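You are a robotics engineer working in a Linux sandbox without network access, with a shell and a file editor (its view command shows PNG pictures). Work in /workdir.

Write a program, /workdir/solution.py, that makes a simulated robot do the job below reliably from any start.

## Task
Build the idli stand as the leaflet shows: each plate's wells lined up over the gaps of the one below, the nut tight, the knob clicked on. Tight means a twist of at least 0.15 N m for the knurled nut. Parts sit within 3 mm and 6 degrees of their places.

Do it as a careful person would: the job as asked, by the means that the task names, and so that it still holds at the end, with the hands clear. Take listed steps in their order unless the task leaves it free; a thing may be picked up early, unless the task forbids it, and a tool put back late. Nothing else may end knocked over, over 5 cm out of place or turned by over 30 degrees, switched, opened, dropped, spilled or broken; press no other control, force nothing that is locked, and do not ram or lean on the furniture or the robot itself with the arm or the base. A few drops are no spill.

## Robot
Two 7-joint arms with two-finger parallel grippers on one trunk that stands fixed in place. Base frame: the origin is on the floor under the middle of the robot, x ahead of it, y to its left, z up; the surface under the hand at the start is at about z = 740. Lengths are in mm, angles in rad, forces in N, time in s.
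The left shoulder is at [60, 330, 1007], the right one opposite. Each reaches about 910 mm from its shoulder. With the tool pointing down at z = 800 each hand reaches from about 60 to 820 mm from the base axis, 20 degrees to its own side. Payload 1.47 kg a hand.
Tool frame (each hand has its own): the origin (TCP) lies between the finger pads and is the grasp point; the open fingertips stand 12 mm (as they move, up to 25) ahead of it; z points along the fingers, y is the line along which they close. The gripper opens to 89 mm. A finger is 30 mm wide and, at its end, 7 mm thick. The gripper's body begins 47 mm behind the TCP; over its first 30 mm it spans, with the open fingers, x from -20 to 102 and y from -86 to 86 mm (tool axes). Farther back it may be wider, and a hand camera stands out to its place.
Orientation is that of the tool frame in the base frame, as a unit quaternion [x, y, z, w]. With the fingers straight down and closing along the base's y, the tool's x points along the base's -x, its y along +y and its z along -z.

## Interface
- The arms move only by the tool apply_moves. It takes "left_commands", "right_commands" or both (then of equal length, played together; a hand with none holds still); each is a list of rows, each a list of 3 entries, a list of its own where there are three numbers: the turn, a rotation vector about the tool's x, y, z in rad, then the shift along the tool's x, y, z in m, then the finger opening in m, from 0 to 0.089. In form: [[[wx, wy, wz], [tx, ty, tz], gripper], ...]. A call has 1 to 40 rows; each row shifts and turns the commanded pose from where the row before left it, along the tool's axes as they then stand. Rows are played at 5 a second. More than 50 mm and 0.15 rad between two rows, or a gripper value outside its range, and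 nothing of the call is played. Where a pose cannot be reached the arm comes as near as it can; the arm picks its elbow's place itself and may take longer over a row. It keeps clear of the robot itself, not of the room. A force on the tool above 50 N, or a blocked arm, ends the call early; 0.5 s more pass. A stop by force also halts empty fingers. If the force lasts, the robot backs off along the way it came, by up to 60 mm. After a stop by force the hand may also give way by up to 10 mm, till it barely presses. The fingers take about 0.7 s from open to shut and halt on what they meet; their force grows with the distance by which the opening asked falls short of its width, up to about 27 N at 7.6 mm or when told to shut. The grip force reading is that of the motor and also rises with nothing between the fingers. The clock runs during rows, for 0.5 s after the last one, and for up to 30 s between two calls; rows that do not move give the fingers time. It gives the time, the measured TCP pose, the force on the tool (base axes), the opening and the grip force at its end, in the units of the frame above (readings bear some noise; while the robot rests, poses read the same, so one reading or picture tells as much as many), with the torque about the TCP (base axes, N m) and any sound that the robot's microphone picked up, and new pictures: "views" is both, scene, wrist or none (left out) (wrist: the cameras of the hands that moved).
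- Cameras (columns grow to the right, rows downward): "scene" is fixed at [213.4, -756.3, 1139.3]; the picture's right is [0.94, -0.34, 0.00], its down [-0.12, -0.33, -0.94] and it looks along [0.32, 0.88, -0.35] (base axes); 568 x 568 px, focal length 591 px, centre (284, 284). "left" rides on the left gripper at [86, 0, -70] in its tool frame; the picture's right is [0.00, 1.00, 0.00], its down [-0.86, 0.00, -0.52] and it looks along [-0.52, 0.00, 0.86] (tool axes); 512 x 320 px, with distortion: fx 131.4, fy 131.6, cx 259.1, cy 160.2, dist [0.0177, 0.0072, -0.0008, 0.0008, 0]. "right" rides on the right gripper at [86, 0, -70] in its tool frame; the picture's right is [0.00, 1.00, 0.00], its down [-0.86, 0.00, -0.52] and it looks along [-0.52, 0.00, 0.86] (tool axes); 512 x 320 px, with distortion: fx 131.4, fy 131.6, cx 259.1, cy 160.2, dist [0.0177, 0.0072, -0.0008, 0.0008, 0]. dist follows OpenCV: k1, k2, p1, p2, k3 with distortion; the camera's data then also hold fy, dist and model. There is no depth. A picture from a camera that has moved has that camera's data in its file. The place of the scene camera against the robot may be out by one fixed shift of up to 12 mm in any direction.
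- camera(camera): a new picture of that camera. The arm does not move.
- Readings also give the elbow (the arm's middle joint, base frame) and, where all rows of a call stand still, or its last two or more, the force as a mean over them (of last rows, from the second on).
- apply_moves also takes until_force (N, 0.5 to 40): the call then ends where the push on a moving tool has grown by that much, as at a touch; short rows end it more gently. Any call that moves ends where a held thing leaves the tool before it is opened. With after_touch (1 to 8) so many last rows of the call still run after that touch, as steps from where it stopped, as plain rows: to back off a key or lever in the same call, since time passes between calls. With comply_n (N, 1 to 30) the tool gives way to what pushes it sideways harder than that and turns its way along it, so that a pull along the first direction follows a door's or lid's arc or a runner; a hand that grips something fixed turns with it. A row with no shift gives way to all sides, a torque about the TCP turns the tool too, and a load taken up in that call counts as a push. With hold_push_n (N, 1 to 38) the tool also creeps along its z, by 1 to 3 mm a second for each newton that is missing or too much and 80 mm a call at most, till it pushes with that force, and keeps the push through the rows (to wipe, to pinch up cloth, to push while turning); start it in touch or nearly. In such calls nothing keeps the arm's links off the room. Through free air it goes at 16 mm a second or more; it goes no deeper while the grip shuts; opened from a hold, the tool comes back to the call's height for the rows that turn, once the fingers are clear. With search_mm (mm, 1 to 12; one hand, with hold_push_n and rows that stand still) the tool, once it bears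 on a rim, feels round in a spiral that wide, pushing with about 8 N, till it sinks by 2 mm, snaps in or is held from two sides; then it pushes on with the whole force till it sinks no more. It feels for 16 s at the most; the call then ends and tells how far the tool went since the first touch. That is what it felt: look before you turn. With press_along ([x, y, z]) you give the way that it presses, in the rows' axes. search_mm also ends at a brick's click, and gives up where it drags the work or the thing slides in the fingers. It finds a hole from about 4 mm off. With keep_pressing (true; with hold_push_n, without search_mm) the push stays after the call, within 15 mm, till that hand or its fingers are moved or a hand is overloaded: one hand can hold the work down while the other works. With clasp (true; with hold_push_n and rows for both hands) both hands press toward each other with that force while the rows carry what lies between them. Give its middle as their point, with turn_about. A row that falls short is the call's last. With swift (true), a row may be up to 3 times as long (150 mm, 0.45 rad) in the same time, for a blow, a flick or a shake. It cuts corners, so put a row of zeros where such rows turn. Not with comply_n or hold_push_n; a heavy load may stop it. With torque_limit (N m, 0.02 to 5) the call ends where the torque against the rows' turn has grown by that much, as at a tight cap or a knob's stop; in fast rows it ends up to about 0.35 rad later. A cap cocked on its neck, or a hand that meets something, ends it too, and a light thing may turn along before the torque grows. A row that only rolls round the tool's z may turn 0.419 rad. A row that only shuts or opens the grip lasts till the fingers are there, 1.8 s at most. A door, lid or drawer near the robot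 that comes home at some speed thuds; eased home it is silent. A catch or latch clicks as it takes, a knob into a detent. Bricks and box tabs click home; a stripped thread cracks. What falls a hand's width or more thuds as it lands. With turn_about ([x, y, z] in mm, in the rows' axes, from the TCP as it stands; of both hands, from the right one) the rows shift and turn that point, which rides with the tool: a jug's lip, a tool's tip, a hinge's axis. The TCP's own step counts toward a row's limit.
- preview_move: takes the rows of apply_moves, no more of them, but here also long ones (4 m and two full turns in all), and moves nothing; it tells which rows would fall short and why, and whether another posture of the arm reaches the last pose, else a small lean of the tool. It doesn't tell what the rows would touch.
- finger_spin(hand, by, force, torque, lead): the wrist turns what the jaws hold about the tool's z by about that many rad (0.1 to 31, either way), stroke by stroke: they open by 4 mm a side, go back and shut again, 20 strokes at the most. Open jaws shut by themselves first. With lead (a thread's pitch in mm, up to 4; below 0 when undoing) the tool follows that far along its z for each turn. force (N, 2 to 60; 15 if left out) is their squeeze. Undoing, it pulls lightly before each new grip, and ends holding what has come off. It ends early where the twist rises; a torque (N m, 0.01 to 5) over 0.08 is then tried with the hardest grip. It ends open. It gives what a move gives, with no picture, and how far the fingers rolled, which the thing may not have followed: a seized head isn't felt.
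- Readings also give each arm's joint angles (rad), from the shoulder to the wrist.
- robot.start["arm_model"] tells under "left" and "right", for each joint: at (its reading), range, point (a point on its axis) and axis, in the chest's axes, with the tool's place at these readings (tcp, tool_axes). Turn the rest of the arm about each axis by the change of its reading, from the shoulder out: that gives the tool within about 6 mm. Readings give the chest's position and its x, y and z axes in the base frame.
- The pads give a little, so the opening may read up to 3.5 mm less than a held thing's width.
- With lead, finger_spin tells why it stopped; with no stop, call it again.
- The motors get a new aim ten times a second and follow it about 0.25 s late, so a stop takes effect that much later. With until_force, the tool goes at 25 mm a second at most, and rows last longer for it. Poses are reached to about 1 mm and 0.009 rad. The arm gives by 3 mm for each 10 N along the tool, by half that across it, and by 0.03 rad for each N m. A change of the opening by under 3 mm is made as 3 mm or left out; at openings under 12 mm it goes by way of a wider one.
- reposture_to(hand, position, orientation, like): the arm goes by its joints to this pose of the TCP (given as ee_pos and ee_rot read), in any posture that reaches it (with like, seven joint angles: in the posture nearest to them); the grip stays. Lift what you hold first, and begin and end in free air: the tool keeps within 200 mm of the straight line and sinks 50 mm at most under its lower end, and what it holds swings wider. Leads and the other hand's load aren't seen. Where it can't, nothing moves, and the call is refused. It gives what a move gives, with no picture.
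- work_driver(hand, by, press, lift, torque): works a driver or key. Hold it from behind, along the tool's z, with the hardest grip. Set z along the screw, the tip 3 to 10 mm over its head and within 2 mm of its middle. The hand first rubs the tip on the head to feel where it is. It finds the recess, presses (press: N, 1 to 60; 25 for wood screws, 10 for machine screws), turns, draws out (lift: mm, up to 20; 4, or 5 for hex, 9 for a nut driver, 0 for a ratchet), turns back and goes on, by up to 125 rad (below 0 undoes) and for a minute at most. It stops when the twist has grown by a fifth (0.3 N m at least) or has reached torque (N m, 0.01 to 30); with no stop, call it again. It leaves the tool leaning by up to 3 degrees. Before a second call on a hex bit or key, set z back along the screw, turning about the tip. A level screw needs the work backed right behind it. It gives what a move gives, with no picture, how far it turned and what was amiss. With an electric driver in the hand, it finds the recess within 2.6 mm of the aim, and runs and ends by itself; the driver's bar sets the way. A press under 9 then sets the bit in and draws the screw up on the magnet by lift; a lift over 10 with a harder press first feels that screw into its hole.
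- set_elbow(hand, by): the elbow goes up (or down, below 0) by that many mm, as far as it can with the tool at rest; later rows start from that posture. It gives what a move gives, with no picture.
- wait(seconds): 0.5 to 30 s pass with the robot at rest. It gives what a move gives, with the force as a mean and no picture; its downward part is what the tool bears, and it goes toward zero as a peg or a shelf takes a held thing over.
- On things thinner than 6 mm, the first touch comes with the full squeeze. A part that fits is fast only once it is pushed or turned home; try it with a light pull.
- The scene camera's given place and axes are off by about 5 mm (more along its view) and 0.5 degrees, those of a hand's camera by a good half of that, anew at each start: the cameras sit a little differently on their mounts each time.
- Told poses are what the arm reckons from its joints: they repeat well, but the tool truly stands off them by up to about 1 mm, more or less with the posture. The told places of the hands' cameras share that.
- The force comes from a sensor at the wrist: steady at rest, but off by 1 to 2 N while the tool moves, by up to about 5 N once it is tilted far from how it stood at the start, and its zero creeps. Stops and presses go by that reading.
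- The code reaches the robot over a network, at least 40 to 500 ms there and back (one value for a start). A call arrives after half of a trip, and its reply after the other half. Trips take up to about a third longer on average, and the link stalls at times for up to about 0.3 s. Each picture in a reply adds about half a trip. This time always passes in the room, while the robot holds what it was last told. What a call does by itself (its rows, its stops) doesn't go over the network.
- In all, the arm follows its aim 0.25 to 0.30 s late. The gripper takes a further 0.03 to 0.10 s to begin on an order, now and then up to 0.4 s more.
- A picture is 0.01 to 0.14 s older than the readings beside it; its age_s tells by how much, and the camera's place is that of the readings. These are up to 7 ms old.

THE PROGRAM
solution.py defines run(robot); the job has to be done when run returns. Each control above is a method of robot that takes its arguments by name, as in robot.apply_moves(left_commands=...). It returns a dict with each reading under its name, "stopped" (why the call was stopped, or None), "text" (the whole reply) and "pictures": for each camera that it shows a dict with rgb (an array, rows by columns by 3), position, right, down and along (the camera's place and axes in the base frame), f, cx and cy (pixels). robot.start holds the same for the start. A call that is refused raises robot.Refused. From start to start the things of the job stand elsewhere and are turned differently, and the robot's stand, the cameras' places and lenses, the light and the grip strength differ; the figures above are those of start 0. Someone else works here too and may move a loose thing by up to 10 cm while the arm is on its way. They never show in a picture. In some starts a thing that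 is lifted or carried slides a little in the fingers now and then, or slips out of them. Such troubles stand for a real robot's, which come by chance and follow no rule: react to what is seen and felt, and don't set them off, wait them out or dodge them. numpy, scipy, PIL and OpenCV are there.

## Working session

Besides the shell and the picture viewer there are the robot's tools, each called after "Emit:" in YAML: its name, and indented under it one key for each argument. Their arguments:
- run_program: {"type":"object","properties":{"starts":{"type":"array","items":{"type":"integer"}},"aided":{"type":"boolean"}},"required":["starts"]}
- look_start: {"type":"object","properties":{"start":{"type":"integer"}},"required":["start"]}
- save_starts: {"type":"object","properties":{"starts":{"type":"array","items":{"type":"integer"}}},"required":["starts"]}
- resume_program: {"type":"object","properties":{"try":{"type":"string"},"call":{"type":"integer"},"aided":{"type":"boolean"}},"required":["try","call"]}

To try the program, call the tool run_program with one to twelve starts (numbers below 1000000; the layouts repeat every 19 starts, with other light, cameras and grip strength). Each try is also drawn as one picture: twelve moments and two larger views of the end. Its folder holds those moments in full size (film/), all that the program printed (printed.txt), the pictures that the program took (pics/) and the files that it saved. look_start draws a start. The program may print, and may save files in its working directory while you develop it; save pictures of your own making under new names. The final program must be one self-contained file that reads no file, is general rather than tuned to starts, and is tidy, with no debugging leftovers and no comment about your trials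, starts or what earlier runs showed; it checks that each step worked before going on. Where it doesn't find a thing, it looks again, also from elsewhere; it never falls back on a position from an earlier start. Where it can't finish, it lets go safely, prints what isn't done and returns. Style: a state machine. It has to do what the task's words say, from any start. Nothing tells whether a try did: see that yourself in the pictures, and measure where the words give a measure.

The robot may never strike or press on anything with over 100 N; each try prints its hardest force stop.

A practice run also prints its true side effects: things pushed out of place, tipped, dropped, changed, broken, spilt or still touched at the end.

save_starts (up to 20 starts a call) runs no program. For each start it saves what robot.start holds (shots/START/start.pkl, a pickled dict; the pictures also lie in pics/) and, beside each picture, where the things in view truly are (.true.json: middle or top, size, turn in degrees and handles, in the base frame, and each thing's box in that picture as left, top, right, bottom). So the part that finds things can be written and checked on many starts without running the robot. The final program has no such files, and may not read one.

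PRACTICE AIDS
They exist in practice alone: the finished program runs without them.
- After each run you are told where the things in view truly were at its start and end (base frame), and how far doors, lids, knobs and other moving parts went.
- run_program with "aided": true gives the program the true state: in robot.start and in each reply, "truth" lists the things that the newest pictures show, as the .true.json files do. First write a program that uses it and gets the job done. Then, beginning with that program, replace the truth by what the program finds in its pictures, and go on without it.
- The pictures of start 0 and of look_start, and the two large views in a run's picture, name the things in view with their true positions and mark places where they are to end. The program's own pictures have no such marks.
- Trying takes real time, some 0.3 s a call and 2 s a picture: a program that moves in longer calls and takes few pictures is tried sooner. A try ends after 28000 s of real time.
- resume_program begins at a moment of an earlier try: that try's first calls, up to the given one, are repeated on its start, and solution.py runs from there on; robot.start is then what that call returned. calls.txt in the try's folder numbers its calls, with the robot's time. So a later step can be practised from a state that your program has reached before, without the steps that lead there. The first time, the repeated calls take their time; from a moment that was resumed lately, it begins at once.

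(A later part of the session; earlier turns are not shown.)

```bash
cd /workdir/dev; cat m3_find.py
```

```text
# ---------------------------------------------------------------------------- finding things

CELL = 2.5
MAP_X, MAP_Y = np.arange(200, 970, CELL), np.arange(-500, 760, CELL)


class Ground:
    """Maps of what lies at one height, fused from pictures taken from above.

    Colours are judged against the table's own green, which takes out each camera's cast."""

    def __init__(self, views, z):
        self.points = np.stack(np.meshgrid(MAP_X, MAP_Y, [z], indexing="ij"), -1)[:, :, 0]
        total, weights = 0.0, 1e-6
        for view in views:
            pixels = view.project(self.points)
            seen = sample(view.open, pixels) > 0.99
            glare = sample(view.glare(), pixels)
            if (seen & (glare < 0.1)).sum() < 1000:
                continue
            red, green, blue = np.moveaxis(np.log(sample(view.rgb, pixels) + 12), -1, 0)
            tints = np.stack([red - green, blue - green, (red + green + blue) / 3], -1)
            shown = tints[seen & (glare < 0.1)]
            table = np.median(shown[shown[:, 0] <= np.percentile(shown[:, 0], 20)], 0)
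            red, blue, light = np.moveaxis(tints - table, -1, 0)
            grey = 0.6 * red + 0.8 * blue
            layers = np.clip([(grey - 0.03) / 0.07 * (red < 0.4), (-grey - 0.1) / 0.15, (-light - 0.3) / 0.4,
                              (red - blue - 0.3) / 0.1 * (np.abs(grey) < 0.14), (red - 0.38) / 0.1 * (grey > 0)], 0, 1)
            rays = np.moveaxis(self.points - view.eye, -1, 0)
            weight = seen * 0.002 ** glare * (300 / np.linalg.norm(rays, axis=0)) ** 6
            total, weights = total + weight * np.vstack([layers, rays / rays[2]]), weights + weight
        self.seen = np.pad((weights > 1e-3)[3:-3, 3:-3], 3).astype(np.float32)
        self.steel, self.brass, self.dark, wood, self.cloth, *self.sight = (total / weights).astype(np.float32)
        self.floor = np.where(self.mean(wood, 0, 8) > 0.45, BOARD_Z, TABLE_Z)

    def mean(self, layer, inner, outer, share=0.6):
        """A layer's mean over a ring round each cell; it fades where less than a share of that was seen."""
        cells = np.arange(-int(outer / CELL), int(outer / CELL) + 1)
        distance = CELL * np.hypot(cells[:, None], cells)
        kernel = ((distance >= inner) & (distance <= outer)).astype(np.float32)
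        return (cv2.filter2D(layer * self.seen, -1, kernel)
                / np.maximum(cv2.filter2D(self.seen, -1, kernel), share * kernel.sum()))

    def blobs(self, score, least, apart):
        """The places where a score peaks, the best first."""
        score, found = cv2.GaussianBlur(score, (0, 0), 0.8), []
        while score.max() > least:
            found.append(self.points[np.unravel_index(score.argmax(), score.shape)])
            score[np.linalg.norm(self.points - found[-1], axis=-1) < apart] = 0
        return found

    def discs(self, radius):
        return self.blobs(self.mean(self.steel, radius - 10, radius) - self.mean(self.steel, radius, radius + 10)
                          - (1 - self.mean(self.steel, 0, radius - 10)), 0.18, 30)

    def spots(self, layer, least):
        return self.blobs(self.mean(layer, 0, 8) - self.mean(layer, 15, 22), least, 18)

    def at(self, layer, points):
        cells = (np.asarray(points)[..., :2] - [MAP_X[0], MAP_Y[0]]) / CELL
        return ndimage.map_coordinates(layer, np.moveaxis(cells, -1, 0), order=0, mode="nearest")

    def standing(self, kind, place):
        """A small part that shows at a place of the map, upright on the table or on a board."""
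        floor = np.median(self.at(self.floor, place + ring(kind.radius + 10, 0, 15)))
        sight = np.array([self.at(layer, [place])[0] for layer in self.sight])
        middle = place + sight * (floor + 0.65 * kind.length - place[2])
        return Part(kind, shift(*middle[:2], floor))


def find_leaflet(views):
    """The frame at the middle of the leaflet's lower edge, x to its back; None if not seen."""
    ground, best = Ground(views, TABLE_Z + 3), (0.7, None)
    along = np.arange(-LEAFLET_WIDTH / 2, LEAFLET_WIDTH / 2, 2 * CELL)
    for yaw in np.arange(-20, 21) * DEG:
        kernel = np.zeros((101, 191), np.float32)
        for back, sign in ((6, 1), (12, 1), (-6, -1), (-12, -1)):
            cells = np.rint((back * heading(yaw) + along[:, None] * heading(yaw + np.pi / 2)) / CELL).astype(int)
            kernel[cells[:, 0] + 50, cells[:, 1] + 95] += sign / (2 * len(along))
        score = cv2.filter2D(ground.steel, -1, kernel, borderType=cv2.BORDER_REPLICATE)
        if score.max() > best[0]:
            best = score.max(), shift(*ground.points[np.unravel_index(score.argmax(), score.shape)]) @ turn("z", yaw)
    return best[1]


def near_views(views, point, count=3):
    """The views that show a point best."""
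    def worth(view):
        pixels = view.project(point + ring(25, 0, 8))
        return sample(view.open, pixels[None]).mean() / np.linalg.norm(view.eye - point) ** 2
    return sorted(views, key=worth)[-count:]


def best_yaw(pose, views, height=0.0):
    """A plate's frame, turned so that its wells lie on the most edges."""
    outline = (WELLS + STEAM_HOLES).raised(height)
    return max(pose @ turn("z", np.arange(0, WELL_PITCH, 4 * DEG)),
               key=lambda turned: support(outline, turned, views, 1.5).mean())


def measure_disc(guesses, views):
    """A disc near the best guess at its rim: the share of the rim and of the wells that show, and the disc
    taken as a plate and as the hood."""
    views, close = near_views(views, guesses[0][:3, 3], 5), near_views(views, guesses[0][:3, 3])
    rims = [fit(RIM, guess, close, [3, 3, 4, 0.07, 0.07, 0]) for guess in guesses]
    rim, _ = max(rims, key=lambda found: found[1].mean() - 0.1 * tilt_of(found[0]))
    plate, _ = fit(PLATE.shape, best_yaw(rim @ shift(0, 0, -PLATE.rim_z), close), close, [2, 2, 1, 0.03, 0.03, 0.04])
    hood, _ = fit(HOOD.shape, rim @ shift(0, 0, -HOOD.rim_z), close, [2, 2, 2, 0.04, 0.04, 0])
    return np.sort(support(RIM, rim, views))[1:].mean(), support(WELLS, plate, close).max(), Part(PLATE, plate), Part(HOOD, hood)


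def edge_planes(view, points):
    """For a grid in space, the planes in which a picture shows edges through it, as 3 x 3 tensors."""
    colour = view.rgb @ OPPONENT / (cv2.blur(view.rgb.mean(2), (7, 7))[..., None] + 25)
    slopes = np.stack(np.gradient(colour, axis=(1, 0)), -1)
    tensor = cv2.GaussianBlur((np.swapaxes(slopes, -1, -2) @ slopes).reshape(*colour.shape[:2], 4), (0, 0), 0.8)
    tensor *= (cv2.erode(view.open, np.ones((5, 5))) / (tensor[..., 0] + tensor[..., 3] + 0.04 ** 2))[..., None]
    pixels = view.project(points).astype(np.float32)
    moves = np.stack(np.gradient(pixels, axis=(0, 1, 2)), -1)
    moves /= np.linalg.norm(moves, axis=(-1, -2), keepdims=True) + 1e-6
    seen = sample(tensor, pixels.reshape(len(pixels), -1, 2)).reshape(*points.shape[:3], 2, 2)
    return np.swapaxes(moves, -1, -2) @ seen @ moves


def leaning_rims(views, centre, in_air):
    """The likeliest frames for the rim of a disc that rests near the stand, at whatever tilt."""
    step = 5.0
    across, reach = np.arange(-56, 57) * step, int(PLATE.radius / step) + 1
    points = centre + np.stack(np.meshgrid(across, across, TABLE_Z + step * np.arange(36), indexing="ij"), -1)
    planes = sum(edge_planes(view, points) for view in views).reshape(*points.shape[:3], 9) * in_air(points)[..., None]
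    rim, inner, found = ring(PLATE.radius - 1, 0, 24), across[reach:-reach], []
    for tilt in np.arange(0, 82, 9) * DEG:
        for pose in turn("z", np.linspace(0, 2 * np.pi, int(40 * np.sin(tilt)) + 1, endpoint=False)) @ turn("y", tilt):
            cells = np.rint(apply(pose, rim) / step).astype(int)
            first = np.array([reach, reach, -cells[:, 2].min()])
            score = sum(planes[i:i + len(inner), j:j + len(inner), k:k + 7]
                        @ (np.eye(3) - 2.5 * np.outer(way, way)).astype(np.float32).ravel()
                        for (i, j, k), way in zip(first + cells, apply(pose, unit(np.cross(UP, rim)))))
            score[np.hypot(inner[:, None], inner) < 55] = 0
            for cell in np.argwhere((score == ndimage.maximum_filter(score, 9)) & (score > 0.6 * score.max())):
                found.append((score[tuple(cell)], placed(pose, points[tuple(first + cell)])))
    best = []
    for _, pose in sorted(found, key=lambda entry: -entry[0]):
        if len(best) < 6 and all(np.linalg.norm((pose - other)[:3, 2:] * [70, 1]) > 25 for other in best):
            best.append(pose)
    return best


def find_discs(ground, views, wanted, fallen):
    """The plates and the hood, of those that lie flat and the fallen; one under another is to be left till later."""
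    tips = [shift(0, 0, 10) @ turn("z", way * DEG) @ turn("y", 0.2) for way in (0, 90, 180, 270)]
    flat = [measure_disc([shift(*place) @ guess for guess in [np.eye(4), shift(0, 0, -8)] + tips], views)
            for place in ground.discs(PLATE.radius)[:12]]
    best = []
    for shown, wells, plate, hood in sorted(flat + fallen, key=lambda found: -found[0]):
        if shown > 0.3 and all(np.linalg.norm(plate.middle - other.middle) > 45 for _, other, _ in best):
            plate.doubt = hood.doubt = 3 * max(0.0, 0.58 - shown)
            best.append((wells, plate, hood))
    best = sorted(best[:sum(kind.hang > 0 for kind in wanted)], key=lambda found: found[0])
    discs = [hood if n == 0 and (wells < 0.45 or PLATE not in wanted) else plate for n, (wells, plate, hood) in enumerate(best)]
    for one, other in combinations(discs, 2):
        if np.linalg.norm((one.middle - other.middle)[:2]) < 2 * PLATE.radius - 12:
            min(one, other, key=lambda disc: disc.middle[2] + 30 * tilt_of(disc.pose)).doubt += 1.5
    return discs


def find_parts(ground, views, wanted, fallen):
    """The loose parts in pictures from above."""
    parts = find_discs(ground, views, wanted, fallen)
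    parts += [ground.standing(SPACER, place) for place in ground.spots(ground.brass, 0.15)]
    steel = ground.steel.copy()
    for part in parts:
        steel[np.linalg.norm((ground.points - part.middle)[..., :2], axis=-1) < part.kind.radius + 4] = 0
    crowded = ground.mean(np.maximum(steel, 2 * ground.cloth), 23, 31, 0.3)
    score = ground.mean(steel, 0, 12, 0.9) - 2.5 * crowded - 0.6 * (1 - ground.mean(ground.seen, 23, 31, 1))
    places = ground.blobs(score, 0.35, 32)[:5] if KNOB in wanted else []
    darkness = [ground.at(ground.dark, place + ring(7, 0, 12)).mean() for place in places]
    black = np.clip(sum(darkness[:2]) / 2, 0.12, 0.45) if NUT in wanted else -1
    for place, dark in zip(places, darkness):
        parts.append(ground.standing(KNOB if dark > black else NUT, place))
        parts[-1].doubt = 2 * max(0.0, 0.7 - ground.at(score, [place])[0])
    return parts


def about_middle(kind, rotation):
    return shift(0, 0, kind.length / 2) @ rotation @ shift(0, 0, -kind.length / 2)


def measure_big(part, views):
    """A disc's pose from close pictures, and the share of its outline that each of them shows."""
    kind, spin = part.kind, 0.01 * (part.kind is PLATE)

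    def settle(outline, rim):
        pose, _ = fit(outline, rim @ shift(0, 0, -kind.rim_z), views, [3, 3, 4, 0.05, 0.05, 3 * spin])
        return fit(outline, pose, views, [1.5, 1.5, 2, 0.03, 0.03, 2 * spin])

    if part.measured and part.overturned:
        return settle(kind.underside, part.rim @ turn("x", np.pi))
    upright = settle(kind.shape, part.rim)
    if kind is PLATE and not part.measured:
        upright = best_fit([upright, settle(kind.shape, Part(kind, best_yaw(upright[0], views)).rim)])
    if fit(HUB, upright[0], views, [1, 1, 1, 0, 0, 0])[1].mean() > 0.33:
        return upright
    return best_fit([upright, settle(kind.underside, part.rim @ turn("x", np.pi))])


def measure_small(part, views, floor):
    """The same for a small part, which may stand, lean or lie on a floor."""
    kind = part.kind

    def standing(offsets):
        return best_fit(fit(kind.shape, shift(*part.middle - kind.length / 2 * UP + offset), views, [4, 4, 3, 0, 0, 0])
                        for offset in offsets)

    known = fit(kind.shape, part.pose, views, [2, 2, 2, *[0.05 * (tilt_of(part.pose) > 0)] * 2, 0])
    if part.measured and known[1].mean() > 0.7:
        return known
    upright = standing(np.vstack([np.outer((0, -9, 9), UP), ring(10, 0, 4)]))
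    if upright[1].mean() < 0.4:
        upright = best_fit([upright, standing(ring(19, 0, 8))])
    upright = fit(kind.shape, upright[0], views, [2, 2, 2, 0, 0, 0])
    tips = [turn("z", way) @ turn("y", tilt * DEG) for tilt, count in ((16, 6), (40, 8), (65, 10), (90, 12))
            for way in np.arange(count) * 2 * np.pi / count]
    fits = [fit(kind.shape, upright[0] @ about_middle(kind, tip), views, [3, 3, 3, 0.12, 0.12, 0]) for tip in tips]
    fits.sort(key=lambda found: -found[1].mean())
    tipped = best_fit(fits[:1] + [fit(kind.shape, pose, views, [2, 2, 2, 0.15, 0.15, 0]) for pose, _ in fits[:5]])
    possible = tilt_of(tipped[0]) > 60 * DEG or tilt_of(tipped[0]) > 8 * DEG and Part(kind, tipped[0]).lowest > floor - 4
    found = tipped if possible and tipped[1].mean() > upright[1].mean() + 0.03 else upright
    return known if part.measured and known[1].mean() > found[1].mean() - 0.03 else found


def measure_part(part, views, ground):
    if part.kind.hang:
        return measure_big(part, views)
    return measure_small(part, views, ground.at(ground.floor, part.middle + ring(part.kind.radius + 10, 0, 8)).min())


def measure_held(kind, expected, view):
    """Where a part lies in the fingers, and the share of its outline that the picture shows there.

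    The camera sees a small part from the side, so it tells no more than its height."""
    if not kind.hang:
        return fit(kind.shape, expected, [view], [0, 0, 2, 0, 0, 0])
    spin = 0.05 * (kind is PLATE)
    closing = expected[:3, :3].T @ view.tool[:3, 1]
    steady = fit(kind.shape, expected, [view], [0, 0, 0.7, 0, 0, spin])
    spread = [3, 3, 3, 0.06, 0.06, spin] if kind is PLATE else [3, 0.3, 3, 0.005, 0.06, 0]
    slid = best_fit(fit(kind.shape, expected @ about_middle(kind, twist(np.r_[0, 0, 0, angle * closing])), [view], spread)
                    for angle in np.arange(-16, 17, 8) * DEG)
    return slid if slid[1][0] > steady[1][0] + 0.12 else steady
```

```bash
cd /workdir/dev; sed -n 1,330p m4_plan.py
```

```text
# ------------------------------------------------------------------------------------- world

MOST_SLIDE = 38.0           # how far the stand may be drawn from its place


class World:
    """What is known of the table."""

    def __init__(self):
        self.parts = []             # the loose ones
        self.stack = []             # the kinds that are on the rod
        self.spots = []             # flat places that discs have left
        self.stand = None           # its frame at z = 0, turned as the top plate is
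        self.home = None            # where it stood at first
        self.leaflet = self.ground = None
        self.front_x = np.inf       # nothing lay nearer to the table's front edge
        self.nut_tight = False

    @property
    def seat_z(self):
        return BOSS_Z + sum(kind.length for kind in self.stack)

    @property
    def top_disc(self):
        """The radius and the height of the stand's topmost disc."""
        heights = [BOSS_Z + sum(kind.length for kind in self.stack[:i]) + top.rim_z
                   for i, top in enumerate(self.stack) if top.hang]
        return (PLATE.radius, heights[-1]) if heights else (FOOT_RADIUS, TABLE_Z + 4)

    def rest_z(self, kind):
        """Where the next part comes to rest on the rod."""
        return {NUT: THREAD_START_Z, KNOB: KNOB_REST_Z}.get(kind, self.seat_z)

    def stand_shape(self):
        """The rod and what lies on it from the top disc up, with the origin at seat_z."""
        shape, z = Shape(), 0.0
        for kind in reversed(self.stack):
            z -= kind.length
            loose = kind is KNOB or kind is NUT and not self.nut_tight
            shape += kind.shape.raised(self.rest_z(kind) - self.seat_z if loose else z)
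            if kind.hang:
                break
        if KNOB not in self.stack:
            shape += Shape(((ROD_RADIUS, 0.0, ROD_TOP - 2 - self.seat_z),))
        return shape if self.stack else shape + FOOT.raised(-BOSS_Z)

    @property
    def wells_height(self):
        """The top plate's height above seat_z, or None where no plate shows."""
        if self.stack and HOOD not in self.stack:
            return -PLATE.length - SPACER.length * (self.stack[-1] is SPACER)
        return None

    def measure_stand(self, guess, views, spread):
        """The stand's frame near a guess, and the share of its outline that the pictures show."""
        shape, pose, wells = self.stand_shape(), guess @ shift(0, 0, self.seat_z), self.wells_height
        pose, shown = fit(shape, pose, views, [spread, spread, 1.5, 0, 0, 0.03 * (wells is not None)])
        if wells is not None:
            pose, shown = fit(shape, best_yaw(pose, views, wells), views, [1.5, 1.5, 1, 0, 0, 0.04])
        return placed(pose, pose[:3, 3] * [1, 1, 0]), shown.mean()

    def find_stand(self, views):
        """The stand's frame in pictures from above, or None."""
        radius, z = self.top_disc
        places = [place for place in Ground(views, z).discs(radius) if self.clearance(place[None], 40, []) > 0]
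        if self.stand is not None:
            places.insert(0, self.stand[:3, 3] + z * UP)
        rod = Shape(((ROD_RADIUS, self.seat_z, ROD_TOP - 2),)).raised(-ROD_TOP)
        best = 0.3, None
        for place in places[:9]:
            close = near_views(views, place)
            stand, shown = self.measure_stand(shift(*place[:2], 0), close, 3)
            if HOOD not in self.stack:
                shown = min(shown, 0.15 + support(rod, stand @ shift(0, 0, ROD_TOP), close).mean())
            best = max(best, (shown, stand), key=lambda found: found[0])
        return best[1]

    def fallen_discs(self, views):
        """Measurements of discs that lie by the stand or lean on it."""
        rims = leaning_rims(views, self.stand[:3, 3], lambda points: self.clearance(points[..., None, :], 0, []) > 0)
        return [found for found in (measure_disc([rim], views) for rim in rims) if self.distance_of(found[-1]) > 50]

    def on_top(self, kind, views):
        """Small parts of a kind that lie on the stack's top disc."""
        floor = self.top_disc[1] - 2
        ground = Ground(views, floor + 8)
        places = ground.spots(ground.brass, 0.06) if kind is SPACER else ground.spots(ground.dark, 0.2)
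        parts = [Part(kind, shift(*place[:2], floor)) for place in places]
        return [part for part in parts if 16 < self.distance_of(part) < PLATE.radius + 3][:1]

    def update(self, views):
        """Takes in pictures from above."""
        leaflet, wanted, fallen, perched = find_leaflet(views), STEPS[len(self.stack):], [], []
        self.leaflet = self.leaflet if leaflet is None else leaflet
        self.stand = self.find_stand(views)
        self.home = self.stand if self.home is None else self.home
        if self.stand is not None and self.ground and wanted:
            if wanted[0].hang:
                fallen = self.fallen_discs(views)
            else:
                perched = self.on_top(wanted[0], views)
        if self.leaflet is not None:
            sheet = [(up * np.tan(LEAFLET_LEAN) - 6, along * (LEAFLET_WIDTH + 20), up)
                     for up in np.linspace(-3, LEAFLET_HEIGHT, 8) for along in np.linspace(-0.5, 0.5, 8)]
            for view in views:
                view.hide(apply(self.leaflet, sheet))
        if self.stand is not None:
            solids = [(FOOT_RADIUS + 4, TABLE_Z, TABLE_Z + 6), (16, TABLE_Z, ROD_TOP)]
            solids += [(PLATE.radius + 3, BOSS_Z - 4, self.top_disc[1] + 12 * len(perched))] if self.stack else []
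            for view, (radius, *ends) in product(views, solids):
                view.hide(apply(self.stand, np.vstack([ring(radius, z, 24) for z in np.linspace(*ends, 6)])))
        self.ground = Ground(views, BOARD_Z + 8)
        before, self.parts = self.parts, perched + find_parts(self.ground, views, wanted, fallen)
        for part in self.parts:
            for old in before:
                if old.kind is part.kind and np.linalg.norm((old.middle - part.middle)[:2]) < 15:
                    part.blocked, part.doubt = old.blocked, max(part.doubt, old.doubt)
        if not before:
            self.front_x = min((part.middle[0] for part in self.parts if part.kind.hang), default=MAP_X[0])

    def distance_of(self, part):
        """How far a part lies from the rod."""
        return np.linalg.norm((part.middle - self.stand[:3, 3])[:2])

    def is_stray(self, part):
        """Whether a part lies on the stack or close by it."""
        return self.distance_of(part) < PLATE.radius + part.kind.radius + 12

    def outward(self, part):
        return unit((part.middle - self.stand[:3, 3]) * [1, 1, 0])

    def way_out(self, part):
        """The level shift that takes a part out from under the stack's discs."""
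        radius, z = self.top_disc
        edge = apply(part.pose, ring(part.kind.radius, part.kind.rim_z, 24)) - self.stand[:3, 3]
        nearest = np.hypot(edge[:, 0], edge[:, 1])[edge[:, 2] < z - 3].min(initial=np.inf)
        return self.outward(part) * max(radius + 6 - nearest, 0)

    def way_aside(self):
        """The shift of the stand that best frees a small part of the next kind from under its rims, or None."""
        if len(self.stack) == len(STEPS) or not self.stack or not self.stack[-1].hang:
            return None
        stand, ways = self.stand[:3, 3], []
        for part, offset in product(self.parts, np.vstack([ring(far, 0, 24) for far in (24, 34)])):
            if part.kind is STEPS[len(self.stack)] and self.is_stray(part) and part.middle[2] < BOSS_Z:
                foot = stand + offset + ring(FOOT_RADIUS + 4, TABLE_Z, 24)
                if (np.linalg.norm(stand + offset - self.home[:3, 3]) < MOST_SLIDE
                        and self.ground.at(self.ground.floor, foot).max() == TABLE_Z
                        and self.clearance(foot, PLATE.radius - FOOT_RADIUS, self.pillars(but=part)) > 0):
                    ways.append((np.linalg.norm((part.middle - stand - offset)[:2]) - self.distance_of(part), offset))
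        gain, offset = max(ways, key=lambda way: way[0], default=(0, None))
        return offset if gain > 8 else None

    def stand_pillars(self):
        if self.stand is None:
            return [(550, 100, 300, ROD_TOP + 20)]
        x, y = self.stand[:2, 3]
        disc_z = self.seat_z - sum(kind.length for kind in self.stack[-1:]) + 1
        top = (KNOB.radius, ROD_TOP + 20) if KNOB in self.stack else (ROD_RADIUS + 1, ROD_TOP)
        if self.stack and self.stack[-1].hang:
            return [(x, y, PLATE.radius + 1, disc_z), (x, y, 10, self.seat_z), (x, y, *top)]
        return [(x, y, PLATE.radius + 1, disc_z - 9), (x, y, 12, self.seat_z), (x, y, *top)]

    def pillars(self, but=None):
        return [pillar for part in self.parts if part is not but for pillar in part.pillars()]

    def clearance(self, points, radii, pillars):
        """The least gap between balls and the leaflet or the pillars, for each set of balls."""
        gap = np.full(points.shape[:-1], 100.0)
        for x, y, radius, top in pillars:
            gap = np.minimum(gap, np.maximum(np.hypot(points[..., 0] - x, points[..., 1] - y) - radius,
                                             points[..., 2] - top))
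        if self.leaflet is not None:
            back, along, up = np.moveaxis(apply(np.linalg.inv(self.leaflet), points), -1, 0)
            gap = np.minimum(gap, np.maximum.reduce([
                up * np.sin(LEAFLET_LEAN) - back * np.cos(LEAFLET_LEAN),
                np.abs(along) - LEAFLET_WIDTH / 2 - 10, up - LEAFLET_HEIGHT]) - 4)
        return (gap - radii).min(-1, initial=100)


# ---------------------------------------------------------------------------------- planning

TRAVEL_Z = 1030.0
LEAN = 37 * DEG             # of the fingers, so that the rod passes the palm
PLAY = 14.0                 # how much wider than a part the fingers open
RIM_WIDTH = 6.0             # what they allow for the rim of a disc
HOVER = 32.0                # how high it passes over the rod
BACK_OFF = shift(0, 0, -60)  # from a part that the fingers have let go
FACINGS = np.arange(24) * 15 * DEG
TOO_COSTLY = 3.0


def crowding(gap, wanted):
    """0 with the wanted gap to spare, 1 at a touch."""
    return np.clip(1 - gap / wanted, 0, 3) ** 2


def fingers(kind, lean, depth, lift):
    """The tool in a part's frame, with the far corner of the fingertips so deep beyond its axis."""
    tip_rise = 2 * FINGER_HALF_WIDTH * abs(np.sin(lean))
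    rise = np.clip(depth * np.tan(lean), -tip_rise, tip_rise)
    return (shift(depth, 0, kind.grip_z + 0.75 + lift + rise) @ hand_pose(0, lean)
            @ shift(FINGER_HALF_WIDTH, 0, -finger_reach(kind.width)))


def grasps(part, for_rod, cramped):
    """Ways to take a part from above: its frame, the tool in that frame, and a cost."""
    kind = part.kind
    styles = [(37, 23, 0, 0.0)]
    if not kind.hang and tilt_of(part.pose) > 30 * DEG:
        styles += [(lean, depth, 2.5, 0.2 + abs(lean - 37) / 80 + 0.2 * (depth < 5))
                   for lean in (30, 37, 45, 53) + (() if for_rod else (70, 90))
                   for depth in (kind.radius - 2, 15, 4)[:3 if cramped else 2]]
    elif not for_rod:
        styles += [(0, 15, 0, 0.1), (-37, 1, 0, 0.0), (-50, 1, 0, 0.1), (-58, 1, 0, 0.3)]
        if cramped:
            styles += [(lean, depth, lift, 0.04 * lift + 0.2 * (depth < 10)) for lean, depth, lift in
                       product((0, 15, 26), (5, 15), (0,) if kind.hang else (0, 3, 5.5))]
    elif not kind.hang:
        styles += [(37, 23, 2, 0.1)]
    poses = [] if part.overturned else [part.pose]
    if part.lying and kind is not KNOB:
        poses.append(part.pose @ about_middle(kind, turn("x", np.pi)))
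    for pose in poses:
        downhill = bearing(-pose[2, :3])
        for facing, (lean, depth, lift, cost) in product(FACINGS[:1] if part.lying else FACINGS, styles):
            tool = fingers(kind, lean * DEG, depth, lift)
            if kind is PLATE:
                yield pose, turn("z", facing) @ tool, cost
            else:
                yield pose @ turn("z", downhill + facing), tool, cost


def at_rim(kind, slope, depth, play):
    """The tool in the frame of a disc's rim, sloping down to it, the lower finger so deep under it."""
    opening = RIM_WIDTH + PLAY
    return (shift(-kind.radius, 0, -1) @ turn("y", np.pi / 2 + slope) @ turn("z", np.pi / 2)
            @ shift(0, opening / 2 - play, depth - finger_reach(opening)))


def pinches(part):
    """Ways to take a disc by its rim, a plate between its wells: its frame, the tool in that frame, and a cost."""
    styles = ((15, 14, 5, 0.0), (35, 14, 2.5, 0.1), (35, 9, 1, 0.25), (35, 5, 0, 0.45))
    for facing, (slope, depth, play, cost), roll in product(FACINGS, styles, (0, np.pi)):
        off = abs(wrap(facing, WELL_PITCH)) * (part.kind is PLATE)
        if off < 35 * DEG:
            tool = part.rim @ turn("z", facing) @ at_rim(part.kind, slope * DEG, depth, play) @ turn("z", roll)
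            yield part.pose, np.linalg.inv(part.pose) @ tool, cost + 0.3 * (off > 20 * DEG)


def sideways(tool):
    return unit(tool[:3, 1] * [1, 1, 0])


def way_in(ready, skew, shoulder):
    """The way down to a part: a pose at travelling height, and three from which it is looked at.

    skew sets the first two looks aside; where the camera is over the fingers, they also stand back."""
    back = -100 * ready[:3, 2] * [1, 1, 0] * (ready[2, 0] > 0.1)
    first, second = (moved(ready, (skew + across) * sideways(ready) + back + 72 * UP) for across in (40, -40))
    out = (first[:3, 3] - shoulder) * [1, 1, 0]
    entry = shoulder * [1, 1, 0] + TRAVEL_Z * UP + out * np.clip(600 / np.linalg.norm(out), 0.75, 1)
    return [placed(ready, entry), first, second, moved(ready, 22 * UP)]


def between(keys, counts):
    """So many even steps from each pose or point to the next."""
    return np.concatenate([blend(a, b, count) if np.ndim(a) == 2 else np.linspace(a, b, count + 1)[1:]
                           for a, b, count in zip(keys, keys[1:], counts)])


@dataclass
class Goal:
    """Where a part is to be put, on the rod or with its lowest point on a flat spot, and how it is held for that."""
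    kind: Kind
    position: np.ndarray
    yaws: np.ndarray
    on_rod: bool

    lift = 55.0             # how high the part is carried; no higher, so that a fall is short
    exact = True            # whether it is known how the part lies in the fingers

    @property
    def width(self):
        return self.kind.width

    def grasps(self, part, cramped):
        return grasps(part, self.on_rod, cramped)

    def frame(self, part, planned):
        """The frame in which a part is taken, for one that was planned before it was measured."""
        return part.frame_like(planned)

    def ready(self, grasp, hold):
        """The pose from which the fingers go straight to the grasp."""
        return moved(grasp, 8 * ((grasp @ hold)[:3, 2] if self.kind.hang else UP))

    def settled(self, hold):
        """A hold after the fingers have shut and squared the part between them."""
        return placed(swing(hold[:3, 2], unit(hold[:3, 2] * [1, 0, 1])) @ hold, hold[:3, 3] * [1, 0, 1])

    def tools(self, frame, hold):
        """The poses in which the tool may end with a part that was taken in this frame."""
        rest = frame if Part(self.kind, frame).lying and not self.on_rod else levelled(frame)
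        height = 0.0 if self.on_rod else rest[2, 3] - Part(self.kind, rest).lowest
        return [placed(turn("z", yaw - yaw_of(rest)) @ rest, self.position + height * UP) @ np.linalg.inv(hold)
                for yaw in self.yaws]

    def way_down(self, tool):
        """The poses that lead down to the tool's last one."""
        heights = ROD_TOP - self.position[2] + np.array([HOVER, 0]) if self.on_rod else (self.lift, self.lift - 35)
        return [moved(tool, height * UP) for height in (*heights, 0)]


class LooseGoal(Goal):
    """A flat spot for a small part on its side that is taken from any side, and left to turn in the fingers."""
    exact = False

    @property
    def width(self):
        return np.hypot(self.kind.width, self.kind.length)

    def grasps(self, part, cramped):
        return grasps(Part(self.kind, self.frame(part, np.eye(4))), False, True)

    def frame(self, part, planned):
        return placed(planned, np.append(part.middle[:2], part.lowest))
```

```bash
cd /workdir/dev; sed -n 331,640p m4_plan.py
```

```text
class RimGoal(Goal):
    """A flat spot for a disc that is taken by its rim, and laid there with its hub up."""
    lift = 135.0
    exact = False
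    width = RIM_WIDTH

    def grasps(self, part, cramped):
        return pinches(part)

    def ready(self, grasp, hold):
        normal = (grasp @ hold)[:3, 2]
        return moved(grasp, 22 * unit(np.cross(normal, np.cross(normal, grasp[:3, 2]))))

    def settled(self, hold):
        rim = hold @ shift(0, 0, self.kind.rim_z)
        outward = self.kind.radius * unit(np.cross(rim[:3, 2], np.cross(rim[:3, 2], UP)))
        flat = swing(rim[:3, 2], np.sign(rim[:3, 2] * [0, 1, 0]))
        return shift(*(rim[:3, 3] + outward) * [1, 0, 1]) @ flat @ shift(*-rim[:3, 3] - outward) @ hold

    def tools(self, frame, hold):
        tool = at_rim(self.kind, 35 * DEG, 5, 0) @ turn("z", np.pi * (hold[1, 2] < 0))
        return shift(*self.position + 12 * UP) @ turn("z", self.yaws) @ tool


@dataclass
class Pick:
    """A plan to take a part."""
    arm: Arm
    part: Part
    hold: np.ndarray        # the part's frame in the tool's axes
    grasp: np.ndarray
    skew: float
    postures: tuple         # at the start and at the end of the way down
    goal: Goal
    cost: float

    @property
    def by_rim(self):
        return isinstance(self.goal, RimGoal)


@dataclass
class Carry:
    """A plan to bring a held part to a goal."""
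    cost: float
    keys: list
    way_down: list


class Planner:
    """Chooses grasps, postures and paths that stay in reach and clear of things."""

    def __init__(self, world, arms):
        self.world, self.arms = world, arms
        self.columns = {arm: (*arm.model.shoulder[:2], 90, arm.model.shoulder[2] + 90) for arm in arms}

    def room(self, poses, balls, pillars):
        """The least gap between things and balls that ride on the tool, for each path."""
        points = apply(np.array(poses), balls[:, :3])
        return self.world.clearance(points, balls[:, 3], [*pillars, *self.columns.values()]).min(-1)

    def floor_cost(self, tool, balls):
        points = apply(tool, balls[:, :3])
        under = points[..., 2] - balls[:, 3] - self.world.ground.at(self.world.ground.floor, points)
        return crowding(under, np.where(balls[:, 3] < 10, 2, 10)).max()

    def efforts(self, arm, starts, paths):
        """What it costs an arm to follow tool paths from postures, and the postures in which it ends."""
        track, miss = arm.model.follow(np.array(starts), np.array(paths))
        strain, links = arm.model.strain(track), arm.model.link_balls(track)
        pillars = self.world.stand_pillars() + [column for other, column in self.columns.items() if other is not arm]
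        gap = np.minimum(self.world.clearance(links, 65, pillars), links[..., 2].min(-1) - 830)
        given = np.maximum(arm.model.strain(np.array(starts)) - 0.9, 0)
        costs = strain.max(1) - given + 0.3 * strain.mean(1) + crowding(gap.min(1), 25)
        return np.where((miss < 0.004) & (costs < 1.4), costs, np.inf), track[:, -1]

    def postures(self, arm, path):
        """The ways for an arm to follow a path: (cost, first posture, last posture)."""
        ends = arm.model.postures(path[-1], 3)
        if not ends:
            return []
        keys = [path[-1], *path[::-1]]
        back = between(keys, [int(apart(a, b)[0] / 90) + 1 for a, b in zip(keys, keys[1:])])
        return [way for way in zip(*self.efforts(arm, ends, [back] * len(ends)), ends) if way[0] < np.inf]

    def placings(self, arm, part, frame, hold, goal, known):
        """The tool poses in which a held part can end at a goal: (pose, cost of crowding, ways down)."""
        found = []
        for tool in goal.tools(frame, hold):
            key = (arm.side, *np.rint(tool[:3, :3] * 50).flat, *np.rint(tool[:3, 3]))
            if key not in known:
                path, balls = goal.way_down(tool), gripper_balls(goal.width + PLAY / 2)
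                cost = (self.floor_cost(tool, balls) + crowding(self.room(path, balls, self.world.pillars(but=part)), 8)
                        + crowding(self.room(path, balls, self.world.stand_pillars()), 2 if goal.on_rod else 15))
                known[key] = cost, self.postures(arm, [tool @ BACK_OFF] + path) if cost < 1 else []
            if known[key][1]:
                found.append((tool, *known[key]))
        return found

    def hazard(self, part, points):
        """How bad a fall from each of some points would be: high, on to other things or by the table's edge."""
        world = self.world
        below = (points * [1, 1, 0] + TABLE_Z * UP)[..., None, :]
        gap = world.clearance(below, part.kind.radius, world.pillars(but=part) + world.stand_pillars())
        brink = world.front_x + 70 * (not part.kind.hang) - points[..., 0]
        return (0.3 + np.clip(1 - gap / 30, 0, 2) + np.clip(brink / 30, 0, 3)) * (points[..., 2] - TABLE_Z) / 100

    def tracks(self, part, start, goal):
        """The safest level lines for a part's middle: (risk, bend, end).  For the rod they end beside the stand."""
        stand, near = np.append(self.world.stand[:2, 3], start[2]), part.kind.radius + PLATE.radius + 12
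        ends = [np.append(goal.position[:2], start[2])]
        if goal.on_rod:
            ends = stand + np.vstack([ring(near + more, 0, 16) for more in (4, 45, 90)])
        found = []
        for end in ends:
            aside, high = unit(np.cross(UP, end - start)), (ROD_TOP + HOVER - start[2]) * UP
            onward = [end + high, stand + high] if goal.on_rod else [end, end]
            lines = np.array([between([start, start, (start + end) / 2 + bend * aside, end, *onward], [1, 6, 6, 2, 6])
                              for bend in (0, 60, -60, 130, -130, 210, -210)])
            lengths = np.linalg.norm(np.diff(lines, axis=1), axis=2)
            risks = (self.hazard(part, (lines[:, 1:] + lines[:, :-1]) / 2) * lengths).sum(1) / 1500
            passing = np.linalg.norm(lines[:, :13] - stand, axis=2).min(1)
            risks[passing < min(near, np.linalg.norm(start - stand) - 2)] = np.inf
            found += [(risks[i], lines[i, 6], end) for i in np.argsort(risks)[:1 if goal.on_rod else 4]]
        return sorted((track for track in found if track[0] < np.inf), key=lambda track: track[0])[:12]

    def carry(self, arm, q, part, tool, hold, goal, known):
        """The best way to a goal for a part that is held in this posture and pose, or None."""
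        kind, pillars = part.kind, self.world.pillars(but=part) + self.world.stand_pillars()
        middle = hold @ shift(0, 0, kind.length / 2)
        rim = apply(hold, ring(kind.radius - 10, (kind.length - kind.hang) / 2, 16))
        balls = np.vstack([gripper_balls(goal.width), np.column_stack([rim, np.full(16, 18 if kind is KNOB else 12)])])
        placings = sorted(self.placings(arm, part, tool @ hold, hold, goal, known), key=lambda placing: (
            placing[1] + min(cost + 0.15 * np.abs(first - q).max() for cost, first, _ in placing[2])))[:8]
        for higher in (0, 45):
            start, plans = moved(tool @ middle, higher * UP), []
            for (risk, bend, foot), (last, cost, _) in product(self.tracks(part, start[:3, 3], goal), placings):
                way, end = goal.way_down(last), last @ middle
                frames = [start, placed(blend(start, end, 2)[0], bend), placed(end, foot),
                          placed(end, np.append(foot[:2], (way[0] @ middle)[2, 3]))]
                keys = list(frames @ np.linalg.inv(middle))
                plans.append(Carry(risk + cost + 0.05 * apart(tool, last)[1] + apart(keys[-1], way[0])[0] / 600, keys, way))
            if not plans:
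                continue
            paths = np.array([between([tool, *plan.keys, *plan.way_down, plan.way_down[-1] @ BACK_OFF],
                                      [1, 5, 5, 3, 3, 1, 2, 1]) for plan in plans])
            spare = min(12, max(self.room([tool], balls, pillars), 1))
            costs = (np.array([plan.cost for plan in plans]) + self.efforts(arm, [q] * len(paths), paths)[0]
                     + 2 * crowding(self.room(paths[:, 1:17], balls, pillars), spare))
            if costs.min() < TOO_COSTLY - 1:
                return replace(plans[costs.argmin()], cost=costs.min())
        return None

    def grasp_cost(self, arm, part, goal, grasp, hold, skew):
        """What a grasp costs for coming near the table or the things round the part."""
        balls, loose = gripper_balls(goal.width + PLAY), self.world.pillars(but=part)
        cost = sum(0.7 * (np.cos(facing_of(grasp) - facing) ** 2 > 0.7) for facing in part.blocked)
        if not part.kind.hang and 0 < tilt_of(part.pose) < 30 * DEG and not self.world.is_stray(part):
            loose.append((*(part.middle - 14 * unit(part.pose[:3, 2] * [1, 1, 0]))[:2], 7, part.lowest + 9))
        ready = goal.ready(grasp, hold)
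        keys = way_in(ready, skew, arm.model.shoulder)
        path = np.concatenate([*np.linspace(keys[:-1], keys[1:], 9), [ready, grasp]])
        spare = np.clip(self.world.distance_of(part) - PLATE.radius - part.kind.radius - 15, 2, 20)
        return (cost + self.floor_cost(path[-2:], balls) + crowding(self.room(path, balls, loose), 5)
                + crowding(self.room(path, balls, self.world.stand_pillars()), spare))

    def picks(self, arm, part, goal, known):
        """The better ways for this arm to take a part, each with a guess at the cost of placing it."""
        found, bound = [], TOO_COSTLY
        for frame, tool, style in goal.grasps(part, self.world.distance_of(part) < part.kind.radius + 110):
            grasp, hold = frame @ tool, np.linalg.inv(tool)
            cost, skew = min((style + self.grasp_cost(arm, part, goal, grasp, hold, skew) + abs(skew) / 400, skew)
                             for skew in (0, 40, -40))
            if cost > bound:
                continue
            path = way_in(goal.ready(grasp, hold), skew, arm.model.shoulder) + [grasp]
            for effort, *postures in self.postures(arm, path):
                guess = min((crowded + more + 0.15 * np.abs(first - postures[1]).max()
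                             for _, crowded, ways in self.placings(arm, part, frame, hold, goal, known)
                             for more, first, _ in ways), default=np.inf)
                if cost + effort + guess < bound:
                    found.append((guess, Pick(arm, part, hold, grasp, skew, postures, goal, cost + effort)))
                    bound = min(bound, cost + effort + guess + 0.5)
        return found

    def rod_goal(self, kind):
        world = self.world
        yaws = FACINGS
        if kind is PLATE and world.stack:
            yaws = yaw_of(world.stand) + (np.arange(3) + 0.5) * WELL_PITCH
        return Goal(kind, world.stand[:3, 3] + world.rest_z(kind) * UP, yaws, True)

    def home_goal(self, part, sort):
        """The place where a part lies or lay, moved clear of the stack."""
        world = self.world
        place = part.middle + world.outward(part) * max(part.kind.radius + PLATE.radius + 6 - world.distance_of(part), 0)
        floor = world.ground.at(world.ground.floor, place + ring(0.7 * part.kind.radius, 0, 8)).max()
        return sort(part.kind, np.append(place[:2], floor), FACINGS, False)

    def spot_goals(self, part, sort):
        """The free spots, those nearest to the robot's middle first, and last the part's own."""
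        goals = [sort(part.kind, spot, FACINGS, False) for spot in sorted(self.world.spots, key=lambda spot: np.hypot(*spot[:2]))]
        things = [(x, y, radius, np.inf) for x, y, radius, _ in self.world.pillars(but=part) + self.world.stand_pillars()]
        return [goal for goal in goals + [self.home_goal(part, sort)]
                if self.world.clearance(goal.position[None], max(part.kind.radius + 2, 40), things) > -6]

    def best_pick(self, parts, goal, busy):
        """The best way for either arm to take one of these parts to a goal, or None."""
        known, guesses, best = {}, [], (np.inf, None)
        for part in parts:
            risk = min((track[0] for track in self.tracks(part, part.middle + goal.lift * UP, goal)), default=1.0)
            for arm in self.arms:
                if np.linalg.norm(part.middle - arm.model.shoulder) < 950:
                    dislike = part.doubt + 0.1 * (arm is not busy) + 0.3 * tilt_of(part.pose)
                    guesses += [(pick.cost + guess + risk + dislike, dislike, pick)
                                for guess, pick in self.picks(arm, part, goal, known)]
        for n, (guess, dislike, pick) in enumerate(sorted(guesses, key=lambda entry: entry[0])[:30]):
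            if guess > best[0] or n > 5 and guess > best[0] - 0.3:
                break
            lifted = moved(pick.grasp, self.world.way_out(pick.part) + goal.lift * UP)
            carry = self.carry(pick.arm, pick.postures[1], pick.part, lifted, goal.settled(pick.hold), goal, known)
            if carry and pick.cost + carry.cost + dislike < best[0]:
                best = pick.cost + carry.cost + dislike, replace(pick, cost=pick.cost + carry.cost)
        return best[1]

    def handy_yaws(self, part, goal, busy):
        """The yaws in which a part on its side is best laid on a spot, to go from there to the rod."""
        yaws, costs, pose = FACINGS[::3], [], part.pose
        for yaw in yaws:
            part.pose = placed(turn("z", yaw) @ turn("y", np.pi / 2), goal.position + part.kind.radius * UP)
            pick = self.best_pick([part], self.rod_goal(part.kind), busy)
            costs.append(pick.cost if pick else np.inf)
        part.pose = pose
        return yaws[np.array(costs) < min(min(costs) + 0.3, TOO_COSTLY)]

    def choose(self, kind, busy):
        """How to go on with a part of this kind; one that has fallen by the stand is taken first."""
        parts = [part for part in self.world.parts if part.kind is kind]
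        strays = [part for part in parts if self.world.is_stray(part) and part.doubt < 1]
        return self.choose_among(strays, busy) or self.choose_among([part for part in parts if part not in strays], busy)

    def choose_among(self, parts, busy):
        """The way to take one of some parts: straight to the rod, or first to a handier spot."""
        best = self.best_pick(parts, self.rod_goal(parts[0].kind), busy) if parts else None
        if best and best.cost < 1.9:
            return best
        for exact, part in product((True, False), sorted(parts, key=lambda part: part.doubt)):
            if not exact and (best or not (part.kind.hang or part.lying)):
                continue
            sort = Goal if exact else RimGoal if part.kind.hang else LooseGoal
            for goal in self.spot_goals(part, sort):
                if np.linalg.norm(goal.position - part.middle) > 30 or part.lying or part.overturned:
                    first = self.best_pick([part], goal, busy)
                    if first and exact and part.lying:
                        first = self.best_pick([part], replace(goal, yaws=self.handy_yaws(part, goal, busy)), busy)
                    if first and (not best or first.cost + 0.5 < best.cost):
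                        return first
        return best

    def easiest(self, paths, kind, busy):
        """Of some paths for an open hand to the part on top of the stack, the easiest: (arm, first posture, path)."""
        balls, options = gripper_balls(kind.width + PLAY), []
        for arm, path in product(self.arms, paths):
            cost = crowding(self.room(path, balls, self.world.pillars()), 20) + 0.1 * (arm is not busy)
            options += [(cost + effort + 0.05 * abs(q[6]), arm, q, path) for effort, q, _ in self.postures(arm, path)]
        if not options:
            raise Trouble(f"no arm reaches the {kind.name} on the stand")
        return min(options, key=lambda option: option[0])[1:]

    def lookout(self, arm, view, direction):
        """The posture in which a camera on one side of the stand sees most of what lies round it, or None."""
        stand = self.world.stand[:3, 3]
        eye, round_it = stand + 150 * heading(direction) + 1070 * UP, stand + np.vstack([ring(far, 780, 12) for far in (50, 130)])
        tools = [placed(hand_pose(facing, lean * DEG) @ MOUNT, eye) @ np.linalg.inv(MOUNT)
                 for facing, lean in product(FACINGS[::2], (-15, 5, 25, 40))]
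        shares = [sample(view.open, view.project(apply(view.tool @ np.linalg.inv(tool), round_it))[None]).mean() for tool in tools]
        options = [(0.3 * arm.model.strain(q) + 0.03 * np.abs(q - arm.joints).max() - share, q)
                   for tool, share in zip(tools, shares) if share > 0.6 and self.room([tool], gripper_balls(89), []) > 30
                   for q in arm.model.postures(tool, 2)]
        return min(options, key=lambda option: option[0], default=(0, None))[1]

    def retreat(self, arm):
        """The poses that take an empty hand out from among the things, up to travelling height."""
        start, ways = arm.aim, []
        inward = unit((arm.model.shoulder - start[:3, 3]) * [1, 1, 0])
        for back, pull, share in product((40, 0), (0, 70, 160), (0, 0.5, 1)):
            out = start @ shift(0, 0, -back)
            top = swing(out[:3, 2], unit((1 - share) * out[:3, 2] - share * UP)) @ out
            top = placed(top, np.append((out[:3, 3] + pull * inward)[:2], max(ROD_TOP + 85, out[2, 3])))
            ways.append((0.2 * (not back) + pull / 2000 + 0.05 * share, [out, moved(out, 25 * UP), top]))
        paths = np.array([between([start, *keys], [2, 1, 8]) for _, keys in ways])
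        gaps = self.room(paths[:, 2:], gripper_balls(arm.opening), self.world.pillars() + self.world.stand_pillars())
        efforts = np.minimum(self.efforts(arm, [arm.joints] * len(ways), paths)[0], 2)
        return ways[np.argmin([cost for cost, _ in ways] + efforts + 2 * crowding(gaps, 12))][1]

    def routes(self, arm, q):
        """Lists of postures that lead an empty hand to one in free air, the roomiest first."""
        model, start = arm.model, arm.joints
        pillars, middle, rated = self.world.pillars() + self.world.stand_pillars(), (start + q) / 2, []
        for via in (middle, middle - [0, 0.25, 0, 0, 0, 0, 0], middle - [0, 0.5, 0, 0.3, 0, 0, 0],
                    np.array([middle[0], -0.4, middle[2], 1.9, 0, 1.5, middle[6]])):
            line = np.vstack([np.linspace(start, via, 14), np.linspace(via, q, 14)])
            tool = model.frames(line)[1]
            gap = min(self.room(tool[1:], gripper_balls(arm.opening), pillars),
                      tool[:, 2, 3].min() - min(870, tool[0, 2, 3] - 10),
                      self.world.clearance(model.link_balls(line), 65, pillars).min())
            rated.append((min(gap, 25), [q] if via is middle else [via, q]))
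        return [route for gap, route in sorted(rated, key=lambda pair: -pair[0]) if gap > 0]
```

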